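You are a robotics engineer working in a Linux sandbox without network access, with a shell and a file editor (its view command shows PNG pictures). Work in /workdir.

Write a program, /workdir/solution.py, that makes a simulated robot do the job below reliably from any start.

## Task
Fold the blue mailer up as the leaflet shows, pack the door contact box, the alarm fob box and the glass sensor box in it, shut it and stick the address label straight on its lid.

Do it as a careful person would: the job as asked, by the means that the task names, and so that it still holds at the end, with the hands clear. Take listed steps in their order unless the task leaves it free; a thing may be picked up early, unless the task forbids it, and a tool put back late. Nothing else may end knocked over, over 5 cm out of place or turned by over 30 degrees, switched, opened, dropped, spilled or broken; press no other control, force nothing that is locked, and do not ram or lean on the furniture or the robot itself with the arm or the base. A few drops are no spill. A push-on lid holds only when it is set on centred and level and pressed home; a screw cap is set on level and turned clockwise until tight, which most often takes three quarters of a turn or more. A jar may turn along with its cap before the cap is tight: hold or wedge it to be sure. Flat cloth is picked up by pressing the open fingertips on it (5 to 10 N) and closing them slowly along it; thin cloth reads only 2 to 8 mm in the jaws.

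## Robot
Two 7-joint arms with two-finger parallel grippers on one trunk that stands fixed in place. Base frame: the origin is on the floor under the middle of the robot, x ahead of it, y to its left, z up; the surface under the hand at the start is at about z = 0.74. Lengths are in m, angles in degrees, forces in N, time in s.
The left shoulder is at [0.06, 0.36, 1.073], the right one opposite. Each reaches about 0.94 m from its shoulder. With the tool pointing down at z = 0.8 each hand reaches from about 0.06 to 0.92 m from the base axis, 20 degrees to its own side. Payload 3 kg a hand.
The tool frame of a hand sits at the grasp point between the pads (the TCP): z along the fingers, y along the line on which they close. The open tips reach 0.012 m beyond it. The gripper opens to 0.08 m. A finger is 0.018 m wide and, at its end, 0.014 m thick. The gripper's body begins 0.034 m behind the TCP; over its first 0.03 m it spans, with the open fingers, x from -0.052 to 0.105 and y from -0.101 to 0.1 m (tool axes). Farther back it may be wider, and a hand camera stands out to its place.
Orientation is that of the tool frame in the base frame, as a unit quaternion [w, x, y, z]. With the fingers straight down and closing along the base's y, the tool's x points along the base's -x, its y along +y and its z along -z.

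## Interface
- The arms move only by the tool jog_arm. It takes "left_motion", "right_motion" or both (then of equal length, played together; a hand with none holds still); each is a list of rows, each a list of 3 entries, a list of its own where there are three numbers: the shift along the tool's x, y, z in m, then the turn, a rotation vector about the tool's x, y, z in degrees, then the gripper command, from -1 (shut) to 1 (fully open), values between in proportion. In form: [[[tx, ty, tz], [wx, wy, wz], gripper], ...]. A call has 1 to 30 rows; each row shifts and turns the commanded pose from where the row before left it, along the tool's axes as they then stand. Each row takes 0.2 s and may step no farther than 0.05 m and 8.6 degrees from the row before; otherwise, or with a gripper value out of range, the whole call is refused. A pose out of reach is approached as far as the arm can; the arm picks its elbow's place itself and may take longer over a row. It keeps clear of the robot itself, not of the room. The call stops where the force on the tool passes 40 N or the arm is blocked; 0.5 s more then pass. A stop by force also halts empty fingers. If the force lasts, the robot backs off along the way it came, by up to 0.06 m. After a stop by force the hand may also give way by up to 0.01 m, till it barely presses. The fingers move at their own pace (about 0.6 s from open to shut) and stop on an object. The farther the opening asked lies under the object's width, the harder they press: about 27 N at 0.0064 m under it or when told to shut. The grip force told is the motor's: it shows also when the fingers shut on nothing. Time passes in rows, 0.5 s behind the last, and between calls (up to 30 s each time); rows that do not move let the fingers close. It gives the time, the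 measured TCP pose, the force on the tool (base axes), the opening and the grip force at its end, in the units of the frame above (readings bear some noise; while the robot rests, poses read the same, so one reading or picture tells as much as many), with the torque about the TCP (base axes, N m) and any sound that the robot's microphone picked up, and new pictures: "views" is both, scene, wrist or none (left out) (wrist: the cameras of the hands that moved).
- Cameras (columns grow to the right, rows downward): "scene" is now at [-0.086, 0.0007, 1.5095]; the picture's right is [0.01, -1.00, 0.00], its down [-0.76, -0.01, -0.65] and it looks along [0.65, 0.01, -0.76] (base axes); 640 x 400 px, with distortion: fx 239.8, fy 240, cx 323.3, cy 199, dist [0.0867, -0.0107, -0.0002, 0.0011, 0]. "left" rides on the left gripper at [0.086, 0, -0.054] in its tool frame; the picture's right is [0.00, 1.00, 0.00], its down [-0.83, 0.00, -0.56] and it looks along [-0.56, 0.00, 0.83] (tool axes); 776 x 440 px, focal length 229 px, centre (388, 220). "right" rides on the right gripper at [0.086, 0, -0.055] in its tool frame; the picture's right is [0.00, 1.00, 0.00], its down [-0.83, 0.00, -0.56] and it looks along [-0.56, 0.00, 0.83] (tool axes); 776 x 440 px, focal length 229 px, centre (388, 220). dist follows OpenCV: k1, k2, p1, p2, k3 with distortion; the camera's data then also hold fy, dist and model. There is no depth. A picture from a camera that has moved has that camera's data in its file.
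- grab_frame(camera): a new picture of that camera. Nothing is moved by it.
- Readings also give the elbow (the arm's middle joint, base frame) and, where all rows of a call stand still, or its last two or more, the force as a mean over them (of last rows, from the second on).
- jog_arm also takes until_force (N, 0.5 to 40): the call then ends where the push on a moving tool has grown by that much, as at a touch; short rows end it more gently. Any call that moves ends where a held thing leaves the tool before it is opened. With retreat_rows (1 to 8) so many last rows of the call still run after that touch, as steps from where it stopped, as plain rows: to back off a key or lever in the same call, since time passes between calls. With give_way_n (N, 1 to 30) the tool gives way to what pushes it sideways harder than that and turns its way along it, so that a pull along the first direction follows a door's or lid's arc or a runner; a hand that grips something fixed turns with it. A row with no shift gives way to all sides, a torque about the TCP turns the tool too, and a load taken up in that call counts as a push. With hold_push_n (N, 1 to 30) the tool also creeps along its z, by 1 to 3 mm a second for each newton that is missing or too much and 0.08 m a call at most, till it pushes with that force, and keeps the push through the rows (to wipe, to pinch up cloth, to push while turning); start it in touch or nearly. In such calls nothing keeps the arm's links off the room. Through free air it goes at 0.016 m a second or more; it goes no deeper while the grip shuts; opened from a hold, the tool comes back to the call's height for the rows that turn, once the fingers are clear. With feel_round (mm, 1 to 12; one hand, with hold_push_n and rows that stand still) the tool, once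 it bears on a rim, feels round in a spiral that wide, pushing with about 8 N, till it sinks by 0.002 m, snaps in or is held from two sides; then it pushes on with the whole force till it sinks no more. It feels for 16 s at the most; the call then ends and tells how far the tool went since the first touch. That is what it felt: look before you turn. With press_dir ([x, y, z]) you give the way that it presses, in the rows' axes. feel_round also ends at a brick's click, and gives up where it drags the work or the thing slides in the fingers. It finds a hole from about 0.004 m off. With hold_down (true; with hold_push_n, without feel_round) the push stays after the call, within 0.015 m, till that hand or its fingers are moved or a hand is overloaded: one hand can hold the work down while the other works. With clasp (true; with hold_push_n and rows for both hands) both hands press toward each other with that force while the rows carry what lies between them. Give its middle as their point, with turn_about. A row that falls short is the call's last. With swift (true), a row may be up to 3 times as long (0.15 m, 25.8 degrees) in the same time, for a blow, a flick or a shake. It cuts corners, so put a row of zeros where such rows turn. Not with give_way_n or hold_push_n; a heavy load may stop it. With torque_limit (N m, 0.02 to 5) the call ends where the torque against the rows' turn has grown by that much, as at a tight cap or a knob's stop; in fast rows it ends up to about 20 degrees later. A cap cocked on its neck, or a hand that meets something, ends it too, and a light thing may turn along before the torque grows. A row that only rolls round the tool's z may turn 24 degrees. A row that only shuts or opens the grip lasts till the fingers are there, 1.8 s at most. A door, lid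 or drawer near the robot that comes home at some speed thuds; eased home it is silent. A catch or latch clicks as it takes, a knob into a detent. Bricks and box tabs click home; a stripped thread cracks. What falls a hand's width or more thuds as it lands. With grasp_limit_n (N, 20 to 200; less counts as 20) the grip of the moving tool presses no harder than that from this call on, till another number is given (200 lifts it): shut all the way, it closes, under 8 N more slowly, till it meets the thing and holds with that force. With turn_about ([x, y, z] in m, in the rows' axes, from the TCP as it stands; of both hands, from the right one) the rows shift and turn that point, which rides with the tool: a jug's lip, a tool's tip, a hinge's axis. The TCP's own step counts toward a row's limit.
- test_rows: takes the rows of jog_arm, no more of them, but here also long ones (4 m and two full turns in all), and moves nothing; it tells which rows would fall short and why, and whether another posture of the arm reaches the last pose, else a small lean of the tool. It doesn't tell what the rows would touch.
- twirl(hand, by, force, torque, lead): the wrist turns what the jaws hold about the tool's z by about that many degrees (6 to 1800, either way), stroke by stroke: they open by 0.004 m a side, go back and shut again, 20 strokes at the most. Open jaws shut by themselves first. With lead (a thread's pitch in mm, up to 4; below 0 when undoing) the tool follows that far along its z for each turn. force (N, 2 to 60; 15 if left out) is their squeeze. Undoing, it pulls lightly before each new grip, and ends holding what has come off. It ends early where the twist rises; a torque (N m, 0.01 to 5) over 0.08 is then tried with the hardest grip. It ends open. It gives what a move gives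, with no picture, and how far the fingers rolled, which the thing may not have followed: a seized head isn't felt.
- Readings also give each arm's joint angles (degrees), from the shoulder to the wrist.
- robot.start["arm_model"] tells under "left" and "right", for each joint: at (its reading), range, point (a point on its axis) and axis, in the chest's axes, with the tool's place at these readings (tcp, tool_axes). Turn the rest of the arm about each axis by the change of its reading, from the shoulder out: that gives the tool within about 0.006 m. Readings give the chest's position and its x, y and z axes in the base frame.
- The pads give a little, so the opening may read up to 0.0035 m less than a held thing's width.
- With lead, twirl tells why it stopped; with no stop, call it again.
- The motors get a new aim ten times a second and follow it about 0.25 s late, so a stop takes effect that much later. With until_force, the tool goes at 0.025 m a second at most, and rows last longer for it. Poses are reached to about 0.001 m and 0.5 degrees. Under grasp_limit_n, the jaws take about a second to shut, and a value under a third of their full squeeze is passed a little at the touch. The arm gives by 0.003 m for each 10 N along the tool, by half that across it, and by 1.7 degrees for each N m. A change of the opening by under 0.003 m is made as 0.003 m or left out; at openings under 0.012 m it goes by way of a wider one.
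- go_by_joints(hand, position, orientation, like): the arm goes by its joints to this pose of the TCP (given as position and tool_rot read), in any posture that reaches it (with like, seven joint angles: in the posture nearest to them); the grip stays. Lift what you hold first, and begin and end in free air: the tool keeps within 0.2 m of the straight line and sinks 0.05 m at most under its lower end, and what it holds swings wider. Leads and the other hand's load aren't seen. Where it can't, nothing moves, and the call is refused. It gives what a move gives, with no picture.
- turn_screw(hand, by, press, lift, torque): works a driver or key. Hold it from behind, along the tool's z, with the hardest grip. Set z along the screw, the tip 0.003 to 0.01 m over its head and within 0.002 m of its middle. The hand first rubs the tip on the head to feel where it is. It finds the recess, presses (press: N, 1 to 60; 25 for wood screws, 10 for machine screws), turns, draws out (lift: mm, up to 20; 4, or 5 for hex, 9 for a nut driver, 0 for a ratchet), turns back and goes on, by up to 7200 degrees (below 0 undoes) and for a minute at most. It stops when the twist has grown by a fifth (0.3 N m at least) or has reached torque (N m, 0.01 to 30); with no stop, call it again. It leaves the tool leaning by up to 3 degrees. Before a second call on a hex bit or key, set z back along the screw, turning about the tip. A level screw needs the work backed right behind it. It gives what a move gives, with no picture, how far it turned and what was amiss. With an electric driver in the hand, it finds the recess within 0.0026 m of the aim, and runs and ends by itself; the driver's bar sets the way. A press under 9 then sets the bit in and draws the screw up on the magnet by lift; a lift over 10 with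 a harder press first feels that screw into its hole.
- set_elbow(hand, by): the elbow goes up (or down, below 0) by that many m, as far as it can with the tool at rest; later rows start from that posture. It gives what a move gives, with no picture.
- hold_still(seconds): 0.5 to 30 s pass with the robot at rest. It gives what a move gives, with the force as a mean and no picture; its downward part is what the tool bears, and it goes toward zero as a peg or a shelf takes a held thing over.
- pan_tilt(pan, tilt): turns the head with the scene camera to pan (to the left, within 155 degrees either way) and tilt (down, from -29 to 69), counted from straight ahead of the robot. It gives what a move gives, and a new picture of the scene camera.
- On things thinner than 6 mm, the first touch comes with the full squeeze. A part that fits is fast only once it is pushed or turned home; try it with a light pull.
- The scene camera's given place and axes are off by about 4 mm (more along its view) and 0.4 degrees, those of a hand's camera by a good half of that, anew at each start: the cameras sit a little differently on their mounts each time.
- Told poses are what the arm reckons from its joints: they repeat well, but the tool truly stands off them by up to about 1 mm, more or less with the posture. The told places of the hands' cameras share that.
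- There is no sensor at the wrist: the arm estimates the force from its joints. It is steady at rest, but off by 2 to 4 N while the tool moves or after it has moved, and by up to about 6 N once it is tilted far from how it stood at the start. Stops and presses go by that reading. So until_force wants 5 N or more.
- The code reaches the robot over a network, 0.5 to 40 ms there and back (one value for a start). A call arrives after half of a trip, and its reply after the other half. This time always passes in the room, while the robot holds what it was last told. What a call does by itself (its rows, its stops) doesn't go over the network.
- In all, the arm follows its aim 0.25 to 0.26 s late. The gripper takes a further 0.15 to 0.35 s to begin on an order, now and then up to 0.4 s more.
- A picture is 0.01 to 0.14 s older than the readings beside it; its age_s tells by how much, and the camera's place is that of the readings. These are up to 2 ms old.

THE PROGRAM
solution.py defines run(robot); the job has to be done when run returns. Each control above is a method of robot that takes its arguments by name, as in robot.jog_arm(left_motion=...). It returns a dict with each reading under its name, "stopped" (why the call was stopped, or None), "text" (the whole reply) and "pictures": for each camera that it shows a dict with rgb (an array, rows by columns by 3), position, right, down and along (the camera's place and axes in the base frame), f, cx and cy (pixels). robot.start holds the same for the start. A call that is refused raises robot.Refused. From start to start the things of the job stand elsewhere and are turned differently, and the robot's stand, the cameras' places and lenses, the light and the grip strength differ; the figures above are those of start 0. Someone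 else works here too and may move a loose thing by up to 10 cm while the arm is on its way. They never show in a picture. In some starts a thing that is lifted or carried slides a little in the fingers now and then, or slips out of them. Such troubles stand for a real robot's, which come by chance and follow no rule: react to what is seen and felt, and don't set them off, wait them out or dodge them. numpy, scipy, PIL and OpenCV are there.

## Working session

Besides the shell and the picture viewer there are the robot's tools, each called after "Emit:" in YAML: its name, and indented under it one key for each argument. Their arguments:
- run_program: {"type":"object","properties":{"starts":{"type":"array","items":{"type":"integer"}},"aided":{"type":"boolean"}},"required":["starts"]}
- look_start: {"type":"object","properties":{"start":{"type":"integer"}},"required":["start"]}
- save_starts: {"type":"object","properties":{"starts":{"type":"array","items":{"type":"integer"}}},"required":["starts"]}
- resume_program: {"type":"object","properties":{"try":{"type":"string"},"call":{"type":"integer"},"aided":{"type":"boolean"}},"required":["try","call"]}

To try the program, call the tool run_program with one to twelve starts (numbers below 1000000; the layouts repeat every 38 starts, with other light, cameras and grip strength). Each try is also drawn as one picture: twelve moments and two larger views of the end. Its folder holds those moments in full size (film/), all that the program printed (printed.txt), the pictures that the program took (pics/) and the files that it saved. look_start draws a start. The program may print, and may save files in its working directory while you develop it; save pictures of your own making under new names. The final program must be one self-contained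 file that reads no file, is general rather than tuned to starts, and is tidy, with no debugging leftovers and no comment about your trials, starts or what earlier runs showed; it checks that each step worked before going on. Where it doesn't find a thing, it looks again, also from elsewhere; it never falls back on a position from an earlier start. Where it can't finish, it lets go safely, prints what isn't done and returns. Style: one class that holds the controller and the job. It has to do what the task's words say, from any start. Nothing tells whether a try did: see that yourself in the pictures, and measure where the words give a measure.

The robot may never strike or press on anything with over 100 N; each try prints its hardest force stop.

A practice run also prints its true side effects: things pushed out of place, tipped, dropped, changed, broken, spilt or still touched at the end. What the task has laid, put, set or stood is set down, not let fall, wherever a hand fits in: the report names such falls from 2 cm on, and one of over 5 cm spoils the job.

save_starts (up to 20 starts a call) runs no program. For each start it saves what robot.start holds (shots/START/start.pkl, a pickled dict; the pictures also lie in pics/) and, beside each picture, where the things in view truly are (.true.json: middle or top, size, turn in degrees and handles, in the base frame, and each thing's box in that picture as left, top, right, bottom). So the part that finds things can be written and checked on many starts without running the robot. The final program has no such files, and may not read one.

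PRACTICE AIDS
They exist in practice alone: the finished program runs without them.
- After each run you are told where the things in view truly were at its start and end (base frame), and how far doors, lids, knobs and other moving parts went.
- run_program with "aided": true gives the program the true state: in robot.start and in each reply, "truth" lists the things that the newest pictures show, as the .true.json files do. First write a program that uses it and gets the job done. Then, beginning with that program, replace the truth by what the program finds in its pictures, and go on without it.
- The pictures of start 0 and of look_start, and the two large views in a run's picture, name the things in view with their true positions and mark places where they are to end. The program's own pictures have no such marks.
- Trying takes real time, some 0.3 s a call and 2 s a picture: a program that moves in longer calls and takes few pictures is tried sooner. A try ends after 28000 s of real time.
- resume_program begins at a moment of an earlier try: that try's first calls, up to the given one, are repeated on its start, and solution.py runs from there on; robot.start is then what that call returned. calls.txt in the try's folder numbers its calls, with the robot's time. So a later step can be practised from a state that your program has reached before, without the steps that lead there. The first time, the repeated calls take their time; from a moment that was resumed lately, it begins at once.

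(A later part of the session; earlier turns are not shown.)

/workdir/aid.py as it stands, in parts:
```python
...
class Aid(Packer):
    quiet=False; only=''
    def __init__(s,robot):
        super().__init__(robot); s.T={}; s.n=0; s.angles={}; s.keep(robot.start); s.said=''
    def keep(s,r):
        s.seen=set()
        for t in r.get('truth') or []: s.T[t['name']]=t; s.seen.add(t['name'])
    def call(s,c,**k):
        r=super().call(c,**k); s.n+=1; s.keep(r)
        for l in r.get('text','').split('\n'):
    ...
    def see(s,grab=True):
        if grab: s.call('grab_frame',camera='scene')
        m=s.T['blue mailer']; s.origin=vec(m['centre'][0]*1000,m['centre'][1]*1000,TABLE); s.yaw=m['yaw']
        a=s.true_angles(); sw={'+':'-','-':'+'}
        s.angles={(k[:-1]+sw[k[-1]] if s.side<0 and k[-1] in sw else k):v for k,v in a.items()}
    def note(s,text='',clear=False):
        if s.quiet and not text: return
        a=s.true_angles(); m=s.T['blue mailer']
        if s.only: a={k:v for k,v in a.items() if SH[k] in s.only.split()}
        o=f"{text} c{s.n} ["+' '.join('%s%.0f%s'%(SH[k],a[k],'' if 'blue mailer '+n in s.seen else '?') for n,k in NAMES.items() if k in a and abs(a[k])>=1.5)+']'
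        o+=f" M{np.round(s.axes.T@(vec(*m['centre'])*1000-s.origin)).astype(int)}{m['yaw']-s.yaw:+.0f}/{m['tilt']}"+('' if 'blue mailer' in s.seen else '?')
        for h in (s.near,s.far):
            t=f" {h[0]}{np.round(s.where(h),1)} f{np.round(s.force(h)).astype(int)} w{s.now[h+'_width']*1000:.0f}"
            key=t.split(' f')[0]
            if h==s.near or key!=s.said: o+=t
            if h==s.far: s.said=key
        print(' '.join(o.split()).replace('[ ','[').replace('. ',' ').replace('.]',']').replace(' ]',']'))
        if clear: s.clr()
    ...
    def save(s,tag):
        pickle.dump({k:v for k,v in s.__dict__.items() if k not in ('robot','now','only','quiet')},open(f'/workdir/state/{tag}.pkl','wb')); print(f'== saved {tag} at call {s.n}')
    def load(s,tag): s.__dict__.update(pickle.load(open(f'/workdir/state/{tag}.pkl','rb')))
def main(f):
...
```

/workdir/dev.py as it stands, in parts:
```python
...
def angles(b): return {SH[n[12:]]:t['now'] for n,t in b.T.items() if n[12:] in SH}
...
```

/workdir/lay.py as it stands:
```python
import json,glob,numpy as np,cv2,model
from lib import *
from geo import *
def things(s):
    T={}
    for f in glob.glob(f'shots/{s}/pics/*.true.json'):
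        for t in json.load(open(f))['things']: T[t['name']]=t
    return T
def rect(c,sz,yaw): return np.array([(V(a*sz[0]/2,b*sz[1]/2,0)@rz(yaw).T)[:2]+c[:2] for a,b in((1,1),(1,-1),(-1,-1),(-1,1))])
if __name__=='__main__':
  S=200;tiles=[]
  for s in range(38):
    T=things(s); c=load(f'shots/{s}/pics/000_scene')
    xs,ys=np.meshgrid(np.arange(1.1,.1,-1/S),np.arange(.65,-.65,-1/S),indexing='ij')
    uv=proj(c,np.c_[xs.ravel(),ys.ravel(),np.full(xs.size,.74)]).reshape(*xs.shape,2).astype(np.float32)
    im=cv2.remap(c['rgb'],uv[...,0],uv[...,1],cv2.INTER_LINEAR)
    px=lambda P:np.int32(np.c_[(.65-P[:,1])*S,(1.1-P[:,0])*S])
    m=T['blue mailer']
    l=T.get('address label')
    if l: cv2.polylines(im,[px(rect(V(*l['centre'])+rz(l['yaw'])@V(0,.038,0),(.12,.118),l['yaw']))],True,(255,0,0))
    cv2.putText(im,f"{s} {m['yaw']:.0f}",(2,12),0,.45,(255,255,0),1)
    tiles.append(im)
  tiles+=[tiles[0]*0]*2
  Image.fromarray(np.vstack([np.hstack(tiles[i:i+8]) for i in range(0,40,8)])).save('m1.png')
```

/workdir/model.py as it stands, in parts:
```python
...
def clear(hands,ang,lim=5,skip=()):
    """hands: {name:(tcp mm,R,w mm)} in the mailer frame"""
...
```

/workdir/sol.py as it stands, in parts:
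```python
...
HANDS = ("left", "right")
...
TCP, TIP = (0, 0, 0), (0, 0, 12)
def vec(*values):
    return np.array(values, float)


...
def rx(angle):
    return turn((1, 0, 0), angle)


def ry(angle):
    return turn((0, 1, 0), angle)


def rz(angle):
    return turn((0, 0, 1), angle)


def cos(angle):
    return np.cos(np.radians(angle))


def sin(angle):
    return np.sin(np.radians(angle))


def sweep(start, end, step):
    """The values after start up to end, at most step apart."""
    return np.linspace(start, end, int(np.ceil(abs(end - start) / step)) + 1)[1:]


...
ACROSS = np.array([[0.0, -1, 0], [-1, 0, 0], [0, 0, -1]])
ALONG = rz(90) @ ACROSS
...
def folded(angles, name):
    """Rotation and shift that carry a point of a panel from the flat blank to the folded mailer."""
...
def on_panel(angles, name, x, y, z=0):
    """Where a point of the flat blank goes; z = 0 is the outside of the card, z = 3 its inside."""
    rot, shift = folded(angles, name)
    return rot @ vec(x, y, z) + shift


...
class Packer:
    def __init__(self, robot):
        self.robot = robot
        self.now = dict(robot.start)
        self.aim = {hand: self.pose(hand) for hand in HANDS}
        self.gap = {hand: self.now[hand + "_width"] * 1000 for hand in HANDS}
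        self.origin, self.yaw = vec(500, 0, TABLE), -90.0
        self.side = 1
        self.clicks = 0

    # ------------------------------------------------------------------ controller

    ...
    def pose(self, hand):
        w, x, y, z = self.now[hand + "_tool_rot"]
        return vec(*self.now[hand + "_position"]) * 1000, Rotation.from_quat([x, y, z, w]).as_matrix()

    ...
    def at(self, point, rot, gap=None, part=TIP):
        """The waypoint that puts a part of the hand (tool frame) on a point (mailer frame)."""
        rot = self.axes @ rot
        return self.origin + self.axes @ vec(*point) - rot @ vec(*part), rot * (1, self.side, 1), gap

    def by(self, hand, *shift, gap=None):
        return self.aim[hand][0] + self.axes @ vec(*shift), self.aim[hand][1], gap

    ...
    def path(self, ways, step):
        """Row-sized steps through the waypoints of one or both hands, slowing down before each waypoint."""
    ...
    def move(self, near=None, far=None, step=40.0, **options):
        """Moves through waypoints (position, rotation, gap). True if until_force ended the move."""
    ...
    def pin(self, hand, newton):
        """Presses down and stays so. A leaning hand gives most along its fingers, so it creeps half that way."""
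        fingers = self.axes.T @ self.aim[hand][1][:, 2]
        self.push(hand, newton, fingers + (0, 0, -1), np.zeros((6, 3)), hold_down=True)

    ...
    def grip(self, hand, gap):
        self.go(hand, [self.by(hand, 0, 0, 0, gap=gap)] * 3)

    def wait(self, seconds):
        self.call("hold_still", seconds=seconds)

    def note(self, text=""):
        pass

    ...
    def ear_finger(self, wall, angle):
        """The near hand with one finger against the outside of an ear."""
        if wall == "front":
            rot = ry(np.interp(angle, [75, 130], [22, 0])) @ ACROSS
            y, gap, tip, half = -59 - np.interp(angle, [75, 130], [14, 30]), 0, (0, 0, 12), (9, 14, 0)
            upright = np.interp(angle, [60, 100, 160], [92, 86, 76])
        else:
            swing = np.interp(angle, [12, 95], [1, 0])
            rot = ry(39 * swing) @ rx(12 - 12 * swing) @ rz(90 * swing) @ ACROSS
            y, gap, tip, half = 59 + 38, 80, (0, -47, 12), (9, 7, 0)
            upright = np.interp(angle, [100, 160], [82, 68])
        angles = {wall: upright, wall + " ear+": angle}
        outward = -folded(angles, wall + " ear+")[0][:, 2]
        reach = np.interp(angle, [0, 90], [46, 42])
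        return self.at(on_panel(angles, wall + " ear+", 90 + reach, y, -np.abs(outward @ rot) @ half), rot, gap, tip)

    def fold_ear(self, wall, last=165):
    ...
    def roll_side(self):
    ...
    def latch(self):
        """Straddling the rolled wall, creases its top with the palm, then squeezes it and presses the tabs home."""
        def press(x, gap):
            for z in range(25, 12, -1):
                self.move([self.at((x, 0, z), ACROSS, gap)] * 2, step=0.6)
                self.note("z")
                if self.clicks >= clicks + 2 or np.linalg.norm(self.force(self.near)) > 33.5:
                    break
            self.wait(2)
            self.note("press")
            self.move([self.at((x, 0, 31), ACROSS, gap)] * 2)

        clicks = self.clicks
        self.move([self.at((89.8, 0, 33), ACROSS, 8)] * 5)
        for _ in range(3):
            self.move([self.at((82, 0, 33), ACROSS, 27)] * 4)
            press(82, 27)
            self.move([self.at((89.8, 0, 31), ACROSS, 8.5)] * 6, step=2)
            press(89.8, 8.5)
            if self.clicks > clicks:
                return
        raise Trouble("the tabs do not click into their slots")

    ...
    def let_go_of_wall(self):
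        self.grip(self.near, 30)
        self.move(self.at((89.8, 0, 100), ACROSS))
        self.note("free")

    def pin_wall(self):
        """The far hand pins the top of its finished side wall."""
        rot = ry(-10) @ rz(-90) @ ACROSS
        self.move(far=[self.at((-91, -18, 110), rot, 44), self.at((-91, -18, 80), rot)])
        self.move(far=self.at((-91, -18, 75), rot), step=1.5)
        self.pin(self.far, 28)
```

```bash
cd /workdir && python3 - <<'E'
s=open('sol.py').read()
s=s.replace('''        angles = {wall: upright, wall + " ear+": angle}''','''        angles = {wall: 88 if self.braced else upright, wall + " ear+": angle}''')
s=s.replace('''        self.clicks = 0
''','''        self.clicks = 0
        self.braced = False
''')
s=s.replace('''self.at((-91, -18, 110), rot, 44), self.at((-91, -18, 80), rot)''','''self.at((-91, -22, 110), rot, 36), self.at((-91, -22, 80), rot)''').replace('self.at((-91, -18, 75), rot)','self.at((-91, -22, 75), rot)')
s=s.replace('''                self.note("z")
''','')
open('sol.py','w').write(s)
E
cat > solution.py <<'E'
import sys; sys.path.insert(0,'/workdir')
from aid import *
@main
def run(b):
    b.load('pin2'); b.only='F B Ro Rt Ri Rf Rb'; b.braced=True
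    b.angles['back ear+']=-12; b.angles['front ear+']=0
    b.move(b.at((230,50,130),ry(30)@ALONG,80))
    b.fold_ear('back'); b.see(); b.angles['front ear+']=0; b.fold_ear('front'); b.see(); b.note('end',True)
    b.move(b.at((260,0,100),ACROSS,0)); b.see(); b.note('end',True)
    b.save('ears2')
E
```

```text
(no output)
```

Emit:
resume_program:
  try: "050_start37"
  call: 148
  aided: true

```text
start 37: the program ran to its end; ended at 354 s after 8 calls; force stops 0; side effects: post box right back ear is still touched; post box left roll is still touched; post box left dust is still touched; picture: runs/051_start37/film.png
truly, at the start (base frame, m): blue mailer middle [0.575, -0.014, 0.741], turned -118.0 degrees; door contact box middle [0.558, 0.391, 0.753], turned 24.0 degrees; blue mailer inside top [0.578, -0.016, 0.743], turned -118.0 degrees; alarm fob box middle [0.522, 0.46, 0.752], turned 27.0 degrees; glass sensor box middle [0.487, 0.53, 0.753], turned 30.0 degrees; address label middle [0.544, -0.32, 0.815], turned -125.0 degrees; yellow pick tray middle [0.522, 0.46, 0.746], turned 27.0 degrees; blue mailer right outer wall middle [0.514, -0.128, 0.741], turned to -0.0 degrees (shut 90.0, open 0.0); blue mailer right wall top middle [0.496, -0.162, 0.741], turned to 0.0 degrees (shut 90.0, open 0.0); blue mailer right front ear middle [0.438, -0.073, 0.741], turned to -0.0 degrees (shut 90.0, open 0.0); blue mailer right inner wall middle [0.478, -0.196, 0.741], turned to 0.0 degrees (shut 90.0, open 0.0); blue mailer right back ear middle [0.602, -0.161, 0.741], turned to 0.0 degrees (shut 90.0, open 0.0); blue mailer front wall middle [0.492, 0.03, 0.741], turned to 0.0 degrees (shut 90.0, open 0.0); blue mailer back wall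 middle [0.658, -0.059, 0.741], turned to -0.0 degrees (shut 90.0, open 0.0); blue mailer right lid wing middle [0.689, -0.198, 0.741], turned to 0.0 degrees (shut 90.0, open 0.0); blue mailer left front ear middle [0.547, 0.132, 0.741], turned to -0.0 degrees (shut 90.0, open 0.0)
truly, at the end (base frame, m): blue mailer middle [0.49, 0.139, 0.742], turned -90.0 degrees; door contact box middle [0.558, 0.391, 0.753], turned 24.0 degrees; alarm fob box middle [0.522, 0.46, 0.752], turned 27.0 degrees; glass sensor box middle [0.487, 0.53, 0.753], turned 30.0 degrees; blue mailer left wall top middle [0.49, 0.229, 0.813], turned to 80.7 degrees (shut 90.0, open 0.0); blue mailer right back ear middle [0.523, 0.048, 0.776], turned to 86.9 degrees (shut 90.0, open 0.0); blue mailer left inner wall middle [0.49, 0.226, 0.779], turned to 99.6 degrees (shut 90.0, open 0.0); blue mailer left outer wall middle [0.49, 0.232, 0.777], turned to 90.3 degrees (shut 90.0, open 0.0); blue mailer left back ear middle [0.523, 0.229, 0.776], turned to 90.0 degrees (shut 90.0, open 0.0); blue mailer back wall middle [0.55, 0.139, 0.777], turned to 88.3 degrees (shut 90.0, open 0.0); blue mailer right outer wall middle [0.49, 0.01, 0.742], turned to 0.2 degrees (shut 90.0, open 0.0); blue mailer front wall middle [0.429, 0.139, 0.777], turned to 88.0 degrees (shut 90.0, open 0.0); blue mailer right front ear middle [0.424, 0.023, 0.775], turned to -12.1 degrees (shut 90.0, open 0.0); blue mailer left lid wing middle [0.573, 0.248, 0.865], turned to -4.2 degrees (shut 90.0, open 0.0); blue mailer right lid wing middle [0.572, 0.031, 0.866], turned to 0.1 degrees (shut 90.0, open 0.0); blue mailer lid middle [0.572, 0.139, 0.866], turned to -19.7 degrees (shut 90.0, open 0.0)
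truly, parts that move: blue mailer right outer wall turns from 90 (shut) to 0 (open) degrees: -0 at the start, -1.5 to 0.2 on the way, 0.2 at the end; blue mailer right wall top turns from 90 (shut) to 0 (open) degrees: 0 at the start, -0.1 to 0.4 on the way, 0.1 at the end; blue mailer right front ear turns from 90 (shut) to 0 (open) degrees: -0 at the start, -12.1 to -0 on the way, -12.1 at the end; blue mailer right inner wall turns from 90 (shut) to 0 (open) degrees: 0 at the start, 0 to 0.7 on the way, 0.3 at the end; blue mailer right back ear turns from 90 (shut) to 0 (open) degrees: 0 at the start, -12.6 to 86.9 on the way, 86.9 at the end; blue mailer front wall turns from 90 (shut) to 0 (open) degrees: 0 at the start, 0 to 88 on the way, 88 at the end; blue mailer back wall turns from 90 (shut) to 0 (open) degrees: -0 at the start, -0 to 88.3 on the way, 88.3 at the end; blue mailer right lid wing turns from 90 (shut) to 0 (open) degrees: 0 at the start, 0 to 0.1 on the way, 0.1 at the end
behind c150 [F88 B88? Rf-12? Rb-13] M[0 0 1]+0/0 r[124.5 46.2 37.7] f[1 -1 0] w80 l[-89.1 -18.2 74.4] f[-2 -5 27] w43
30 c151 [F88? B88? Rf-12 Rb28] M[0 0 2]+0/0 r[119.1 3 45.7] f[3 1 -2] w80 l[-89 -18.1 74.4] f[-2 -5 26] w43
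60 c152 [F88 B88 Rf-12 Rb57] M[0 0 1]+0/0 r[83.5 -0.3 46.5] f[2 1 0] w80 l[-89.1 -18.1 74.4] f[-2 -4 26] w43
   >> 153 right hand out of reach, approached as far as the arm can: row 10 (row 10: the arm would meet the other arm; short by 0.003 m and 
90 c153 [F88 B88 Rf-12 Rb86] M[0 0 1]+0/0 r[55 12.4 41.1] f[2 -2 0] w80
   >> 154 right hand out of reach, approached as far as the arm can: row 3 (row 3: the arm would meet the other arm; short by 0.004 m and 0.
TROUBLE a hand fell short of its aim [50, 8, 380, 211]
at c154 [F88 B88 Rf-12 Rb87] M[0 0 2]+0/0 r[54.1 12.7 41.4] f[2 -2 -1] w80
   ~ l.body/L -3, l.body/Lw -3, l.tip+/Lo -0, l.tip+/Lt -0, l.tip+/Li -0, l.tip-/Lo -0, l.tip-/Lt -0, l.tip-/Li -0, l.tip-/Lf 2, r.tip-/Rb -1, HANDS 2 rear/body l[50,13,-30,149,45,23,-111] r[78,41,-30,115,34,22,17]
```

```bash
cd /workdir && cat t4.py && python3 t4.py | cut -c1-170 | head -42; cat arm.py | head -60
```

```text
import numpy as np
from lay import things,rect
from sol import *
def edge_pts(P): return np.vstack([np.linspace(a,b,40) for a,b in zip(P,np.roll(P,-1,0))])
for s in range(38):
    T=things(s); m=T['blue mailer']; c=vec(*m['centre'])*1000
    B=np.vstack([np.c_[np.array(v[3]),np.zeros(len(v[3]))] for v in PANELS.values()])@rz(m['yaw']).T+c
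    l=T.get('address label'); a=T.get('alarm fob box'); t=T.get('yellow pick tray')
    if not l or not a: print(s,'missing'); continue
    F=edge_pts(rect(vec(*l['centre'])+rz(l['yaw'])@vec(0,.038,0),(.12,.118),l['yaw']))*1000
    tr=t or a
    R=edge_pts(rect(vec(*tr['centre']),(.15,.25),tr['yaw']))*1000
    lo,hi=B[:,0].min()+90,B[:,0].max()-330
    o=[]
    for x0 in (440,470,500):
        f=F[abs(F[:,0]-x0)<62]; r=R[abs(R[:,0]-x0)<62]
        o.append('%d..%d=%d'%(f[:,1].max() if len(f) else -600,r[:,1].min() if len(r) else 600,(r[:,1].min() if len(r) else 600)-(f[:,1].max() if len(f) else -600)))
    print(s,'M%d,%d,%d'%(c[0],c[1],m['yaw']),'x %d-%d'%(lo,hi),*o,'F%d,%d'%tuple(F.mean(0)))
0 M537,-74,-111 x 466-518 -600..226=826 -600..209=809 -366..209=576 F620,-383
1 M513,-159,-61 x 434-485 -600..151=751 -600..145=745 -493..145=638 F622,-485
2 M543,88,-109 x 474-526 -600..449=1049 -212..439=652 -203..429=633 F586,-258
3 M533,107,-105 x 470-518 -600..496=1096 -600..418=1018 -302..364=667 F623,-308
4 M461,-162,-104 x 399-446 -600..213=813 -600..209=809 -455..206=662 F616,-477
5 M527,-77,-98 x 475-512 -600..228=828 -600..211=811 -600..194=794 F638,-416
6 M577,50,-96 x 529-561 -600..471=1071 -600..450=1050 -600..433=1033 F687,-254
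7 M492,-126,-100 x 437-477 -431..206=638 -429..210=639 -426..213=640 F527,-489
8 M431,38,-111 x 360-412 -255..322=578 -242..323=565 -242..323=566 F502,-323
9 M524,-81,-115 x 449-501 -600..202=802 -600..202=802 -382..203=586 F637,-412
10 M490,-38,-74 x 425-474 -319..253=572 -319..247=567 -319..247=567 F512,-383
11 M558,-83,-122 x 475-525 -600..600=1200 -600..600=1200 -374..600=974 F618,-431
12 M468,-73,-90 x 429-448 -315..253=569 -315..253=569 -315..253=569 F430,-392
13 M466,-38,-96 x 418-450 -307..251=559 -307..243=550 -306..240=547 F520,-367
14 M558,-49,-60 x 478-528 -600..239=839 -600..239=839 -600..239=839 F630,-386
15 M478,40,-108 x 411-461 -271..329=600 -264..329=593 -257..331=589 F527,-326
16 M478,41,-84 x 430-462 -264..400=664 -244..378=623 -225..356=581 F564,-294
17 M597,-140,-111 x 526-578 -600..275=875 -600..248=848 -600..217=817 F684,-485
18 M581,91,-79 x 524-566 -600..600=1200 -600..393=993 -600..390=990 F680,-310
19 M506,-48,-77 x 446-491 -327..298=625 -315..288=603 -304..277=582 F574,-363
20 M535,30,-110 x 465-517 -600..292=892 -287..292=580 -196..292=489 F598,-271
21 M370,-11,-80 x 315-355 -257..295=553 -257..305=563 -257..337=595 F499,-337
22 M437,-11,-77 x 377-422 -291..319=611 -291..317=608 -299..314=613 F452,-366
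23 M476,-42,-86 x 431-459 -310..268=579 -303..260=564 -295..252=548 F527,-365
24 M391,45,-113 x 318-371 -210..348=559 -202..348=550 -198..348=547 F501,-272
25 M558,-27,-138 x 433-485 -600..170=770 -432..166=598 -432..163=595 F572,-502
26 M452,10,-133 x 338-393 -352..272=624 -339..261=601 -326..251=577 F549,-396
27 M484,-84,-67 x 411-464 -600..196=796 -600..196=796 -342..197=540 F627,-384
28 M503,-16,-70 x 433-485 -317..277=594 -304..272=576 -304..267=571 F501,-384
29 M574,39,-93 x 530-557 -600..449=1049 -600..316=916 -600..316=916 F648,-369
30 M519,-74,-72 x 452-502 -600..251=851 -600..236=836 -398..222=621 F621,-410
31 M441,-110,-74 x 376-425 -436..167=603 -395..172=568 -395..184=580 F543,-478
32 M492,-68,-70 x 422-474 -353..354=707 -339..304=643 -324..255=579 F550,-396
33 M545,42,-57 x 459-510 -600..372=972 -600..365=965 -600..358=958 F654,-272
34 M561,46,-103 x 501-546 -600..417=1017 -600..377=977 -600..342=942 F688,-311
35 M556,-55,-72 x 489-539 -600..207=807 -405..207=612 -396..207=603 F577,-453
36 M499,-23,-72 x 432-482 -279..278=557 -279..275=554 -279..272=551 F490,-339
37 M575,-14,-118 x 497-548 -344..337=681 -301..314=616 -258..314=573 F575,-341
import pickle
from lib import *
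AM=pickle.load(open('/workdir/shots/29/start.pkl','rb'))['arm_model']
CH=V(0,0,1.073)
def fk(h,q):
    m=AM[h]; R=np.eye(3); t=np.zeros(3); P=[];A=[]
    for p,a,d in zip(np.array(m['point']),np.array(m['axis']),np.radians(q-np.array(m['at']))):
        P.append(R@p+t+CH); A.append(R@a); Q=Rot.from_rotvec(a*d).as_matrix(); t=t+R@(p-Q@p); R=R@Q
    return R@np.array(m['tcp'])+t+CH,R@np.array(m['tool_axes']).T,np.array(P),np.array(A)
HOME=V(10,-5,0,130,0,55,10)
def ik(h,p,R,q,n=30):
    rg=np.array(AM[h]['range']); q=q.copy(); mid=rg.mean(1); half=(rg[:,1]-rg[:,0])/2
    for i in range(n):
        p0,R0,P,A=fk(h,q); e=np.r_[p-p0,Rot.from_matrix(R@R0.T).as_rotvec()*.3]
        J=np.vstack([np.cross(A,p0-P).T,A.T*.3]); Ji=J.T@np.linalg.inv(J@J.T+1e-5*np.eye(6))
        u=(q-mid)/half; g=-u**9*1.0-V(0,0,.05,0,.5,0,0)*np.radians(q)
        dq=Ji@e+(np.eye(7)-Ji@J)@g*.5
        q=np.clip(q+np.degrees(dq*min(1,.2/np.abs(dq).max())),rg[:,0],rg[:,1])
    return q,np.linalg.norm(e)*1000,np.minimum(q-rg[:,0],rg[:,1]-q)
def follow(h,poses,q=None,o=(.5,0),yaw=-90):
    """poses: (tcp mm, R) in the mailer frame"""
    q=HOME.copy() if q is None else q; M=rz(yaw); out=[]
    for p,R in poses:
        p=V(*o,.74)+M@p/1000; R=M@R; p0,R0,*_=fk(h,q); rv=Rot.from_matrix(R0.T@R).as_rotvec(); n=int(np.linalg.norm(rv)/.25)+1
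        for k in range(1,n+1): q,e,m=ik(h,p0+(p-p0)*k/n,R0@Rot.from_rotvec(rv*k/n).as_matrix(),q,8 if k<n else 15)
        out.append((q,e,m))
    return out
def show(o): q,e,m=o; return f"q{np.round(q).astype(int)} err{e:.0f} margin{m.min():.0f}@{m.argmin()+1}"
```

```bash
cd /workdir && cat > off.py <<'E'
import pickle,model
from sol import *
from aid import SH
class Dummy:
    start=pickle.load(open('/workdir/shots/37/start.pkl','rb'))
def make():
    b=Packer(Dummy); b.origin=vec(0,0,0); b.yaw=0; return b
def chk(near,far,ang,lim=6,skip=()):
    H={n:(w[0],w[1],w[2] or 0) for n,w in (('n',near),('f',far)) if w is not None}
    return model.clear(H,{SH[k]:v for k,v in ang.items()},lim,skip)
LEFT={'outer-':90,'top-':80,'inner-':100,'front ear-':90,'back ear-':90,'front':88,'back':88,'lid':-19,'wing-':-4}
E
python3 - <<'E'
s=open('/workdir/sol.py').read()
s=s.replace('''            rot = ry(39 * swing) @ rx(12 - 12 * swing) @ rz(90 * swing) @ ACROSS
''','''            rot = ry(39 * swing) @ rx(np.interp(angle, [12, 60, 90, 120, 160], [0, 7, 3, 3, 12])) @ rz(90 * swing) @ ACROSS
''')
open('/workdir/sol.py','w').write(s)
from off import *
b=make(); b.braced=True
far=b.at((-89.8,-30,50),rx(28)@ACROSS,9)
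for a in (-30,-10,10,30,45,60,75,90,105,120,135,150,165):
    print(a,chk(b.ear_finger('back',a),far,dict(LEFT,**{'back ear+':max(a,-12),'front ear+':-12}),8,('f.tip','f.fin','f.root','n.tip-/Rb')))
print(chk(None,far,LEFT))
for lean in (10,15):
  far=b.at((-91,-22,74.6),ry(-lean)@rz(-90)@ACROSS,36)
  for a in (-18,30,60,90,120,150,165):
    print(a,chk(b.ear_finger('front',a),far,dict(LEFT,**{'back ear+':90,'front ear+':max(a,-12)}),8,('f.tip','f.fin','f.root','/Rf')))
E
```

```text
-30 n.body/Rw 6, n.rear/Rw 7
-10 n.fin-/Rb 5
10 
30 
45 n.tip+/F 7, n.fin+/F 5, n.fin+/Rf 7, HANDS 31 body/body
60 HANDS -9 body/body
75 HANDS -20 body/body
90 n.rear/L 5, n.fin-/Rb 7, HANDS 1 body/body
105 n.rear/L 3, n.fin-/Rb 6, HANDS 10 cam/body
120 n.rear/L 2, n.fin-/Rb 6, HANDS 0 cam/body
135 n.rear/L 3, n.fin-/Rb 6, HANDS -10 cam/body
150 n.body/Lt 7, n.body/Li 7, n.rear/L 2, n.fin-/Rb 6, HANDS -19 cam/body
165 n.body/Lo 6, n.body/Lt 5, n.body/Li 5, n.rear/L -3, n.fin-/Rb 5, HANDS -25 cam/body
f.tip+/Lo -0, f.tip+/Lt 1, f.tip+/Lf 3, f.fin+/Lo 6, f.fin+/Lt 6, f.tip-/Lt 2, f.tip-/Li -0, f.tip-/Lf 3, f.fin-/Lt 6, f.fin-/Li 6
-18 n.body/F 7, f.body/L 1, f.body/Lw 1
30 n.tip-/Ro 8, f.body/L 1, f.body/Lw 1
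60 f.body/L 1, f.body/Lw 1
90 f.body/L 1, f.body/Lw 1
120 f.body/L 1, f.body/Lw 1, HANDS 38 body/rear
150 f.body/L 1, f.body/Lw 1, HANDS 8 body/rear
165 n.body/F 6, f.body/L 1, f.body/Lw 1, HANDS 4 body/rear
-18 n.body/F 7, f.body/L 1, f.body/Lw 0
30 n.tip-/Ro 8, f.body/L 1, f.body/Lw 0
60 f.body/L 1, f.body/Lw 0
90 f.body/L 1, f.body/Lw 0
120 f.body/L 1, f.body/Lw 0
150 f.body/L 1, f.body/Lw 0, HANDS 15 body/rear
165 n.body/F 6, f.body/L 1, f.body/Lw 0, HANDS 9 body/rear
```

```bash
cd /workdir && python3 - <<'E'
s=open('/workdir/sol.py').read()
s=s.replace('''            rot = ry(39 * swing) @ rx(np.interp(angle, [12, 60, 90, 120, 160], [0, 7, 3, 3, 12])) @ rz(90 * swing) @ ACROSS
            y, gap, tip, half = 59 + 38, 80, (0, -47, 12), (9, 7, 0)
''','''            rot = ry(39 * swing) @ rx(np.interp(angle, [12, 95, 160], [0, 12, 16])) @ rz(90 * swing) @ ACROSS
            gap = np.interp(angle, [20, 85], [80, 18])
            y, tip, half = 59 + 38, (0, -gap / 2 - 7, 12), (9, 7, 0)
''')
open('/workdir/sol.py','w').write(s)
from off import *
b=make(); b.braced=True
for lean in (22,30):
  far=b.at((-90,-24,74.6),ry(-lean)@rz(-90)@ACROSS,32,(9,0,12))
  print(chk(None,far,LEFT,8,('f.tip','f.fin')))
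  for a in (-30,-10,10,30,45,60,75,90,105,120,135,150,165):
    print(a,chk(b.ear_finger('back',a),far,dict(LEFT,**{'back ear+':max(a,-12),'front ear+':-12}),8,('f.','n.tip-/Rb')))
  for a in (150,165):
    print(a,chk(b.ear_finger('front',a),far,dict(LEFT,**{'back ear+':90,'front ear+':max(a,-12)}),8,('f.','/Rf')))
E
```

```text
f.body/L 4, f.body/Lw 1
-30 n.body/Rw 6, n.rear/Rw 7
-10 n.fin-/Rb 5
10 
30 
45 
60 
75 
90 n.fin-/Rb 7, HANDS 39 body/rear
105 n.fin-/Rb 7, HANDS 26 body/rear
120 n.tip+/Rb 7, n.fin-/Rb 7, HANDS 17 body/rear
135 n.tip+/Rb 5, n.fin-/Rb 8, HANDS 11 body/rear
150 n.tip+/Rb 6, n.fin-/Rb 8, HANDS 9 body/rear
165 n.rear/L 1, n.tip+/Rb 8, n.fin-/Rb 7, HANDS 9 body/body
150 HANDS 20 body/rear
165 n.body/F 6, HANDS 16 body/rear
f.body/L 6, f.body/Lw -1
-30 n.body/Rw 6, n.rear/Rw 7
-10 n.fin-/Rb 5
10 
30 
45 
60 
75 
90 n.fin-/Rb 7
105 n.fin-/Rb 7, HANDS 39 body/rear
120 n.tip+/Rb 7, n.fin-/Rb 7, HANDS 30 body/rear
135 n.tip+/Rb 5, n.fin-/Rb 8, HANDS 21 body/rear
150 n.tip+/Rb 6, n.fin-/Rb 8, HANDS 17 body/rear
165 n.rear/L 1, n.tip+/Rb 8, n.fin-/Rb 7, HANDS 10 body/tip+
150 HANDS 32 body/rear
165 n.body/F 6, HANDS 26 body/rear
```

```bash
cd /workdir && python3 - <<'E'
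s=open('sol.py').read()
i=s.index('        rot = ry(-10) @ rz(-90) @ ACROSS')
s=s[:i]+'''        rot, heel = ry(-26) @ rz(-90) @ ACROSS, (9, 0, 12)
        self.move(far=[self.at((-90, -24, z), rot, 32, heel) for z in (110, 80)])
        self.move(far=self.at((-90, -24, 74), rot, 32, heel), step=1.5)
        self.pin(self.far, 26)
'''
open('sol.py','w').write(s)
s=open('aid.py').read()
s=s.replace("    def load(s,tag)","""    def sync(s,n):
        s.n=n; s.aim={h:s.pose(h) for h in HANDS}; s.gap={h:s.now[h+'_width']*1000 for h in HANDS}
    def mute(s,*keep):
        s.keepers=keep
    def load(s,tag)""")
s=s.replace("        if s.quiet and not text: return\n","        if s.keepers is not None and text not in s.keepers and text not in ('at','end'): return\n").replace("quiet=False; only=''","keepers=None; only=''").replace("'only','quiet')","'only','quiet','keepers')")
open('aid.py','w').write(s)
E
cat > solution.py <<'E'
import sys; sys.path.insert(0,'/workdir')
from aid import *
@main
def run(b):
    b.load('pin2'); b.sync(144); b.only='F B Ro Rt Ri Rf Rb'; b.braced=True; b.mute('pin','90','over','ear','press','peel','72','free')
    b.pin_wall(); b.note('pin')
    b.angles['back ear+']=-12; b.angles['front ear+']=0
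    b.move(b.at((230,50,130),ry(30)@ALONG,80))
    b.fold_ear('back',157); b.see(); b.angles['front ear+']=0; b.fold_ear('front',157)
    b.move(b.at((260,0,100),ACROSS,0)); b.see(); b.note('end',True)
    b.save('ears2')
    b.roll_side(); b.let_go_of_wall(); b.see(); b.note('end',True); b.save('side2')
E
```

```text
(no output)
```

Emit:
resume_program:
  try: "050_start37"
  call: 144
  aided: true

```text
start 37: the program ran to its end; ended at 474 s after 70 calls; force stops 0; side effects: post box left roll is still touched; picture: runs/052_start37/film.png
truly, at the start (base frame, m): blue mailer middle [0.575, -0.014, 0.741], turned -118.0 degrees; door contact box middle [0.558, 0.391, 0.753], turned 24.0 degrees; blue mailer inside top [0.578, -0.016, 0.743], turned -118.0 degrees; alarm fob box middle [0.522, 0.46, 0.752], turned 27.0 degrees; glass sensor box middle [0.487, 0.53, 0.753], turned 30.0 degrees; address label middle [0.544, -0.32, 0.815], turned -125.0 degrees; yellow pick tray middle [0.522, 0.46, 0.746], turned 27.0 degrees; blue mailer right outer wall middle [0.514, -0.128, 0.741], turned to -0.0 degrees (shut 90.0, open 0.0); blue mailer right wall top middle [0.496, -0.162, 0.741], turned to 0.0 degrees (shut 90.0, open 0.0); blue mailer right front ear middle [0.438, -0.073, 0.741], turned to -0.0 degrees (shut 90.0, open 0.0); blue mailer right inner wall middle [0.478, -0.196, 0.741], turned to 0.0 degrees (shut 90.0, open 0.0); blue mailer right back ear middle [0.602, -0.161, 0.741], turned to 0.0 degrees (shut 90.0, open 0.0); blue mailer front wall middle [0.492, 0.03, 0.741], turned to 0.0 degrees (shut 90.0, open 0.0); blue mailer back wall middle [0.658, -0.059, 0.741], turned to -0.0 degrees (shut 90.0, open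 0.0); blue mailer right lid wing middle [0.689, -0.198, 0.741], turned to 0.0 degrees (shut 90.0, open 0.0); blue mailer left front ear middle [0.547, 0.132, 0.741], turned to -0.0 degrees (shut 90.0, open 0.0)
truly, at the end (base frame, m): blue mailer middle [0.491, 0.14, 0.741], turned -90.0 degrees; door contact box middle [0.558, 0.391, 0.753], turned 24.0 degrees; blue mailer inside top [0.495, 0.14, 0.743], turned -90.0 degrees; alarm fob box middle [0.522, 0.46, 0.752], turned 27.0 degrees; glass sensor box middle [0.487, 0.53, 0.753], turned 30.0 degrees; blue mailer left wall top middle [0.49, 0.229, 0.812], turned to 94.2 degrees (shut 90.0, open 0.0); blue mailer right wall top middle [0.491, 0.049, 0.813], turned to 79.2 degrees (shut 90.0, open 0.0); blue mailer left front ear middle [0.458, 0.229, 0.776], turned to 90.0 degrees (shut 90.0, open 0.0); blue mailer left inner wall middle [0.49, 0.226, 0.777], turned to 86.1 degrees (shut 90.0, open 0.0); blue mailer left outer wall middle [0.49, 0.233, 0.777], turned to 90.3 degrees (shut 90.0, open 0.0); blue mailer right inner wall middle [0.491, 0.053, 0.779], turned to 100.2 degrees (shut 90.0, open 0.0); blue mailer right outer wall middle [0.491, 0.046, 0.777], turned to 89.7 degrees (shut 90.0, open 0.0); blue mailer left back ear middle [0.523, 0.23, 0.776], turned to 90.0 degrees (shut 90.0, open 0.0); blue mailer right front ear middle [0.459, 0.049, 0.776], turned to 89.5 degrees (shut 90.0, open 0.0); blue mailer right back ear middle [0.524, 0.05, 0.776], turned to 89.5 degrees (shut 90.0, open 0.0); blue mailer right lid wing middle [0.57, 0.031, 0.867], turned to 0.1 degrees (shut 90.0, open 0.0)
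truly, parts that move: blue mailer right outer wall turns from 90 (shut) to 0 (open) degrees: -0 at the start, -1.5 to 90.4 on the way, 89.7 at the end; blue mailer right wall top turns from 90 (shut) to 0 (open) degrees: 0 at the start, -0.1 to 80.2 on the way, 79.2 at the end; blue mailer right front ear turns from 90 (shut) to 0 (open) degrees: -0 at the start, -12.1 to 158.6 on the way, 89.5 at the end; blue mailer right inner wall turns from 90 (shut) to 0 (open) degrees: 0 at the start, 0 to 138.1 on the way, 100.2 at the end; blue mailer right back ear turns from 90 (shut) to 0 (open) degrees: 0 at the start, -12.6 to 158.1 on the way, 89.5 at the end; blue mailer front wall turns from 90 (shut) to 0 (open) degrees: 0 at the start, 0 to 90.7 on the way, 90.2 at the end; blue mailer back wall turns from 90 (shut) to 0 (open) degrees: -0 at the start, -0 to 88.2 on the way, 88.2 at the end; blue mailer right lid wing turns from 90 (shut) to 0 (open) degrees: 0 at the start, 0 to 0.1 on the way, 0.1 at the end
pin c147 [F88 B88 Rf-12 Rb-13?] M[0 0 1]+0/0 r[333.5 -24.2 146.7] f[0 -1 -1] w50 l[-80.5 -23.3 76.9] f[-3 -5 26] w32
90 c152 [F88? B88 Rf-12 Rb87] M[0 0 1]+0/0 r[83.5 17.8 41.5] f[2 0 -1] w19 l[-80.4 -23.2 76.9] f[-2 -4 26] w32
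over c155 [F88 B88 Rf-12? Rb158] M[0 0 1]+0/0 r[40.3 33.8 39.8] f[0 -1 -1] w19 l[-80.4 -23.1 76.9] f[-3 -4 26] w32
ear c157 [F88 B88? Rf-12 Rb88] M[0 0 1]+0/0 r[94.5 -2.2 101.2] f[1 -1 -2] w19 l[-80.3 -23.1 76.9] f[-3 -4 26] w32
90 c162 [F90 B88 Rf90 Rb88] M[0 0 2]+0/0 r[104.8 -16 21.2] f[2 -1 -1] w0 l[-80.5 -22.9 76.9] f[-1 -4 26] w32
over c165 [F90 B88 Rf158 Rb88] M[0 0 1]+0/0 r[57.6 -28 32.3] f[0 2 -1] w0 l[-80.4 -22.8 76.9] f[-1 -4 26] w32
ear c167 [F90 B88 Rf89 Rb88] M[0 0 1]+0/0 r[116.8 -36.6 81.7] f[0 0 -3] w0 l[-80.5 -22.8 76.9] f[-1 -3 25] w32
end c169 [F90 B88 Rf89? Rb88?] M[0 0 1]+0/0 r[260.5 1 100] f[-2 -1 0] w0 l[-80.4 -22.8 76.9] f[-1 -3 25] w32
   ~ l.body/L 2, l.body/Lw -2, l.tip+/Lo 3, l.tip+/Lt -1, l.tip+/Li 0, l.tip-/Lo 3, l.tip-/Lt -1, l.tip-/Li 0, l.tip-/Lf 2 l[46,13,-30,147,70,34,-136] r[84,23,-52,137,34,33,5]
== saved ears2 at call 169
peel c174 [F90 B88 Rt13 Ri49 Rf89? Rb88?] M[-1 0 1]+0/0 r[216.5 1.1 61.8] f[4 1 0] w0 l[-80.7 -22.6 77.1] f[-4 -2 25] w32
72 c182 [F90? B88? Ro55 Rt10 Ri86 Rf89 Rb88] M[-1 0 1]+0/0 r[131.7 -0.5 73.1] f[4 -2 0] w0
press c201 [F90 B88? Ro90 Rt47 Ri109 Rf90 Rb90] M[0 1 1]+0/0 r[80 -0.1 31.8] f[6 -10 34] w29 l[-80 -22.5 77.1] f[-2 0 26] w32
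   >> 209 heard: click, click
press c210 [F90 B88? Ro90 Rt80 Ri100 Rf90 Rb90] M[-1 1 1]+0/0 r[89.1 0.9 28.9] f[4 -5 24] w10 l[-80.5 -22.4 77.1] f[-3 0 26] w32
free c213 [F90? B88? Ro90 Rt79 Ri100 Rf90 Rb90] M[-1 1 1]+0/0 r[89.4 -0.6 98.5] f[0 0 -2] w29 l[-80.4 -22.4 77.1] f[-2 -2 27] w32
end c214 [F90 B88? Ro90 Rt79 Ri100 Rf90 Rb90] M[0 0 1]+0/0 r[90.4 -1.6 98.5] f[0 0 -2] w29 l[-79.4 -23.4 77.1] f[-2 -2 27] w32
   ~ l.body/L 3, l.body/Lw -1, l.tip+/Lo 4, l.tip+/Lt 0, l.tip+/Li 0, l.tip-/F 4, l.tip-/Lo 3, l.tip-/Lt 0, l.tip-/Li 0, l.tip-/Lf 2 l[46,13,-30,147,69,34,-136] r[84,35,-42,116,35,42,21]
== saved side2 at call 214
```

```bash
cd /workdir && python3 - <<'E'
s=open('sol.py').read()
s=s.replace('''        def press(x, gap):
            for z in range(25, 12, -1):
                self.move([self.at((x, 0, z), ACROSS, gap)] * 2, step=0.6)
''','''        def press(x, first, gap):
            self.move(self.at((x, 0, 27), ACROSS, first), step=0.6)
            for z in range(25, 12, -1):
                self.move([self.at((x, 0, z), ACROSS, gap)] * 2, step=0.6)
''')
s=s.replace('''            self.move([self.at((82, 0, 33), ACROSS, 27)] * 4)
            press(82, 27)''','''            self.move([self.at((83.5, 0, 33), ACROSS, 24)] * 4)
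            press(83.5, 24, 33)''').replace("press(89.8, 8.5)","press(89.8, 8.5, 8.5)")
s+='''
    # ------------------------------------------------------------------ shutting

    def on(self, angles, panel, point, rot, gap, part=TIP):
        """Like at, with the point and the orientation given for the flat blank and carried along with a panel."""
        return self.at(on_panel(angles, panel, *point), folded(angles, panel)[0] @ rot, gap, part)

    def pin_front(self, x, gap):
        """The far hand pins the top edge of the front wall with both fingers."""
        rot = rx(15) @ ACROSS
        self.move(far=[self.at((x, -59, z), rot, gap) for z in (130, 78)])
        self.move(far=self.at((x, -59, 72), rot), step=1.5)
        self.pin(self.far, 25)

    def around(self, panel, angle, lid):
        """The near hand with one finger on the outside of a wing or the flap, the other one behind the lid."""
        if panel == "flap":
            hinge, out, rot = vec(40, 244.6, 1.5), vec(0, 1, 0), rx(-90) @ ALONG
            reach = np.interp(angle, [90, 150], [50, 42])
        else:
            hinge, out, rot = vec(82, 190, 1.5), vec(1, 0, 0), rz(10) @ ry(90) @ ACROSS
            reach = np.interp(angle, [90, 155], [46, 35])
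        up = vec(0, 0, 1)
        normal = out * sin(angle) - up * cos(angle)
        tip = hinge + reach * (out * cos(angle) + up * sin(angle)) + normal * (1.5 + np.abs(normal @ rot) @ (9, 7, 0))
        gap = 62 if angle < 100 else tip[2] - 7 + np.interp(angle, [100, 135], [20, 0])
        return self.on({"back": 88, "lid": lid}, "lid", tip, rot, gap, (0, gap / 2 + 7, 12))

    def fold_wing(self, last=156):
        lid, start = self.angles["lid"], self.angles["wing+"] - 22
        position, rot, gap = self.around("wing+", start, lid)
        self.move([(position - depth * rot[:, 2], rot, gap) for depth in (50, 0)])
        self.note("behind")
        for a, b in ((start, 20), (20, 50), (50, 90), (90, 130), (130, last)):
            self.move([self.around("wing+", a, lid) for a in sweep(a, b, 6)])
            self.note(str(b))
        self.wait(2)
        self.note("over")
        self.move([self.around("wing+", a, lid) for a in sweep(last, 75, 8)])
        self.move(self.by(self.near, 50, 0, 20))
        self.note("wing")

    def flap_grip(self, lid, flap, gap=0, y=288):
        return self.on({"back": 88, "lid": lid, "flap": flap}, "flap", (40, y, 1.5), rx(-90) @ ALONG, gap, TCP)

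    def bend_flap(self):
        lid = self.angles["lid"]
        self.move([self.flap_grip(lid, 0, 60, y) for y in (350, 288)])
        self.grip(self.near, 0)
        self.note("pinch")
        for a, b in ((0, 30), (30, 70), (70, 110)):
            self.move([self.flap_grip(np.interp(a, [0, 90], [lid, -68]), a) for a in sweep(a, b, 5)])
            self.note(str(b))
        self.wait(2)
        self.move([self.flap_grip(np.interp(a, [53, 110], [-20, -68]), a) for a in sweep(110, 53, 4)])
        self.grip(self.near, 50)
        self.move(self.flap_grip(-20, 53, 50, 350))
        self.note("bent")
'''
open('sol.py','w').write(s)
from off import *
b=make()
BOX=dict(LEFT,**{'outer+':90,'top+':80,'inner+':100,'front ear+':90,'back ear+':90,'front':90})
far=b.at((0,-59,71.5),rx(15)@ACROSS,80)
print(chk(None,far,BOX))
for a in (-22,0,30,60,90,110,130,145,156):
    w=b.around('wing+',a,-19); print(a,round(w[2]),chk(w,far,dict(BOX,**{'wing+':max(a,0),'wing-':95}),8,('f.',)))
far=b.at((-48,-59,71.5),rx(15)@ACROSS,44); BOX.update({'wing+':95,'wing-':95})
for l,a in ((-19,0),(-35,30),(-57,70),(-68,110),(-40,77),(-20,53)):
    print(l,a,chk(b.flap_grip(l,a,3),far,dict(BOX,lid=l,flap=a),10,('f.','/T')))
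for a in (35,60,90,110,130,150):
    w=b.around('flap',a,-20); print(a,round(w[2]),chk(w,far,dict(BOX,lid=-20,flap=max(a,53)),8,('f.',)))
E
```

```text
f.tip+/F -1, f.tip-/F -1
-22 62 n.cam/tab 1
0 62 n.cam/tab 7, n.tip+/Rw -0, n.fin+/Rw -0
30 62 n.tip+/Rw 0
60 62 n.tip+/Rw 0
90 62 n.tip+/Rw 0
110 51 n.tip+/Rw 0, HANDS 32 body/body
130 32 n.tip+/Rw 1, n.tip-/L 3, n.tip-/Rw 3, HANDS 25 body/body
145 22 n.tip+/Rw 0, n.tip-/L -0, n.tip-/Rw 3, n.fin-/L 6, n.fin-/Rw 7, HANDS 24 body/body
156 17 n.tip+/Rw 0, n.tip-/L -0, n.tip-/Rw 3, n.fin-/L 6, HANDS 26 body/body
-19 0 
-35 30 
-57 70 
-68 110 n.body/Rw 7, HANDS 17 wrist/wrist
-40 77 HANDS 28 body/wrist
-20 53 HANDS 15 body/wrist
35 62 
60 62 n.tip+/T 0
90 62 n.tip+/T -0
110 55 n.tip+/T 0
130 35 n.tip+/T 0, n.tip-/L 3, n.tip-/T 5
150 22 n.tip+/T 0, n.tip-/L -0, n.tip-/T 7, n.fin-/L 6
```

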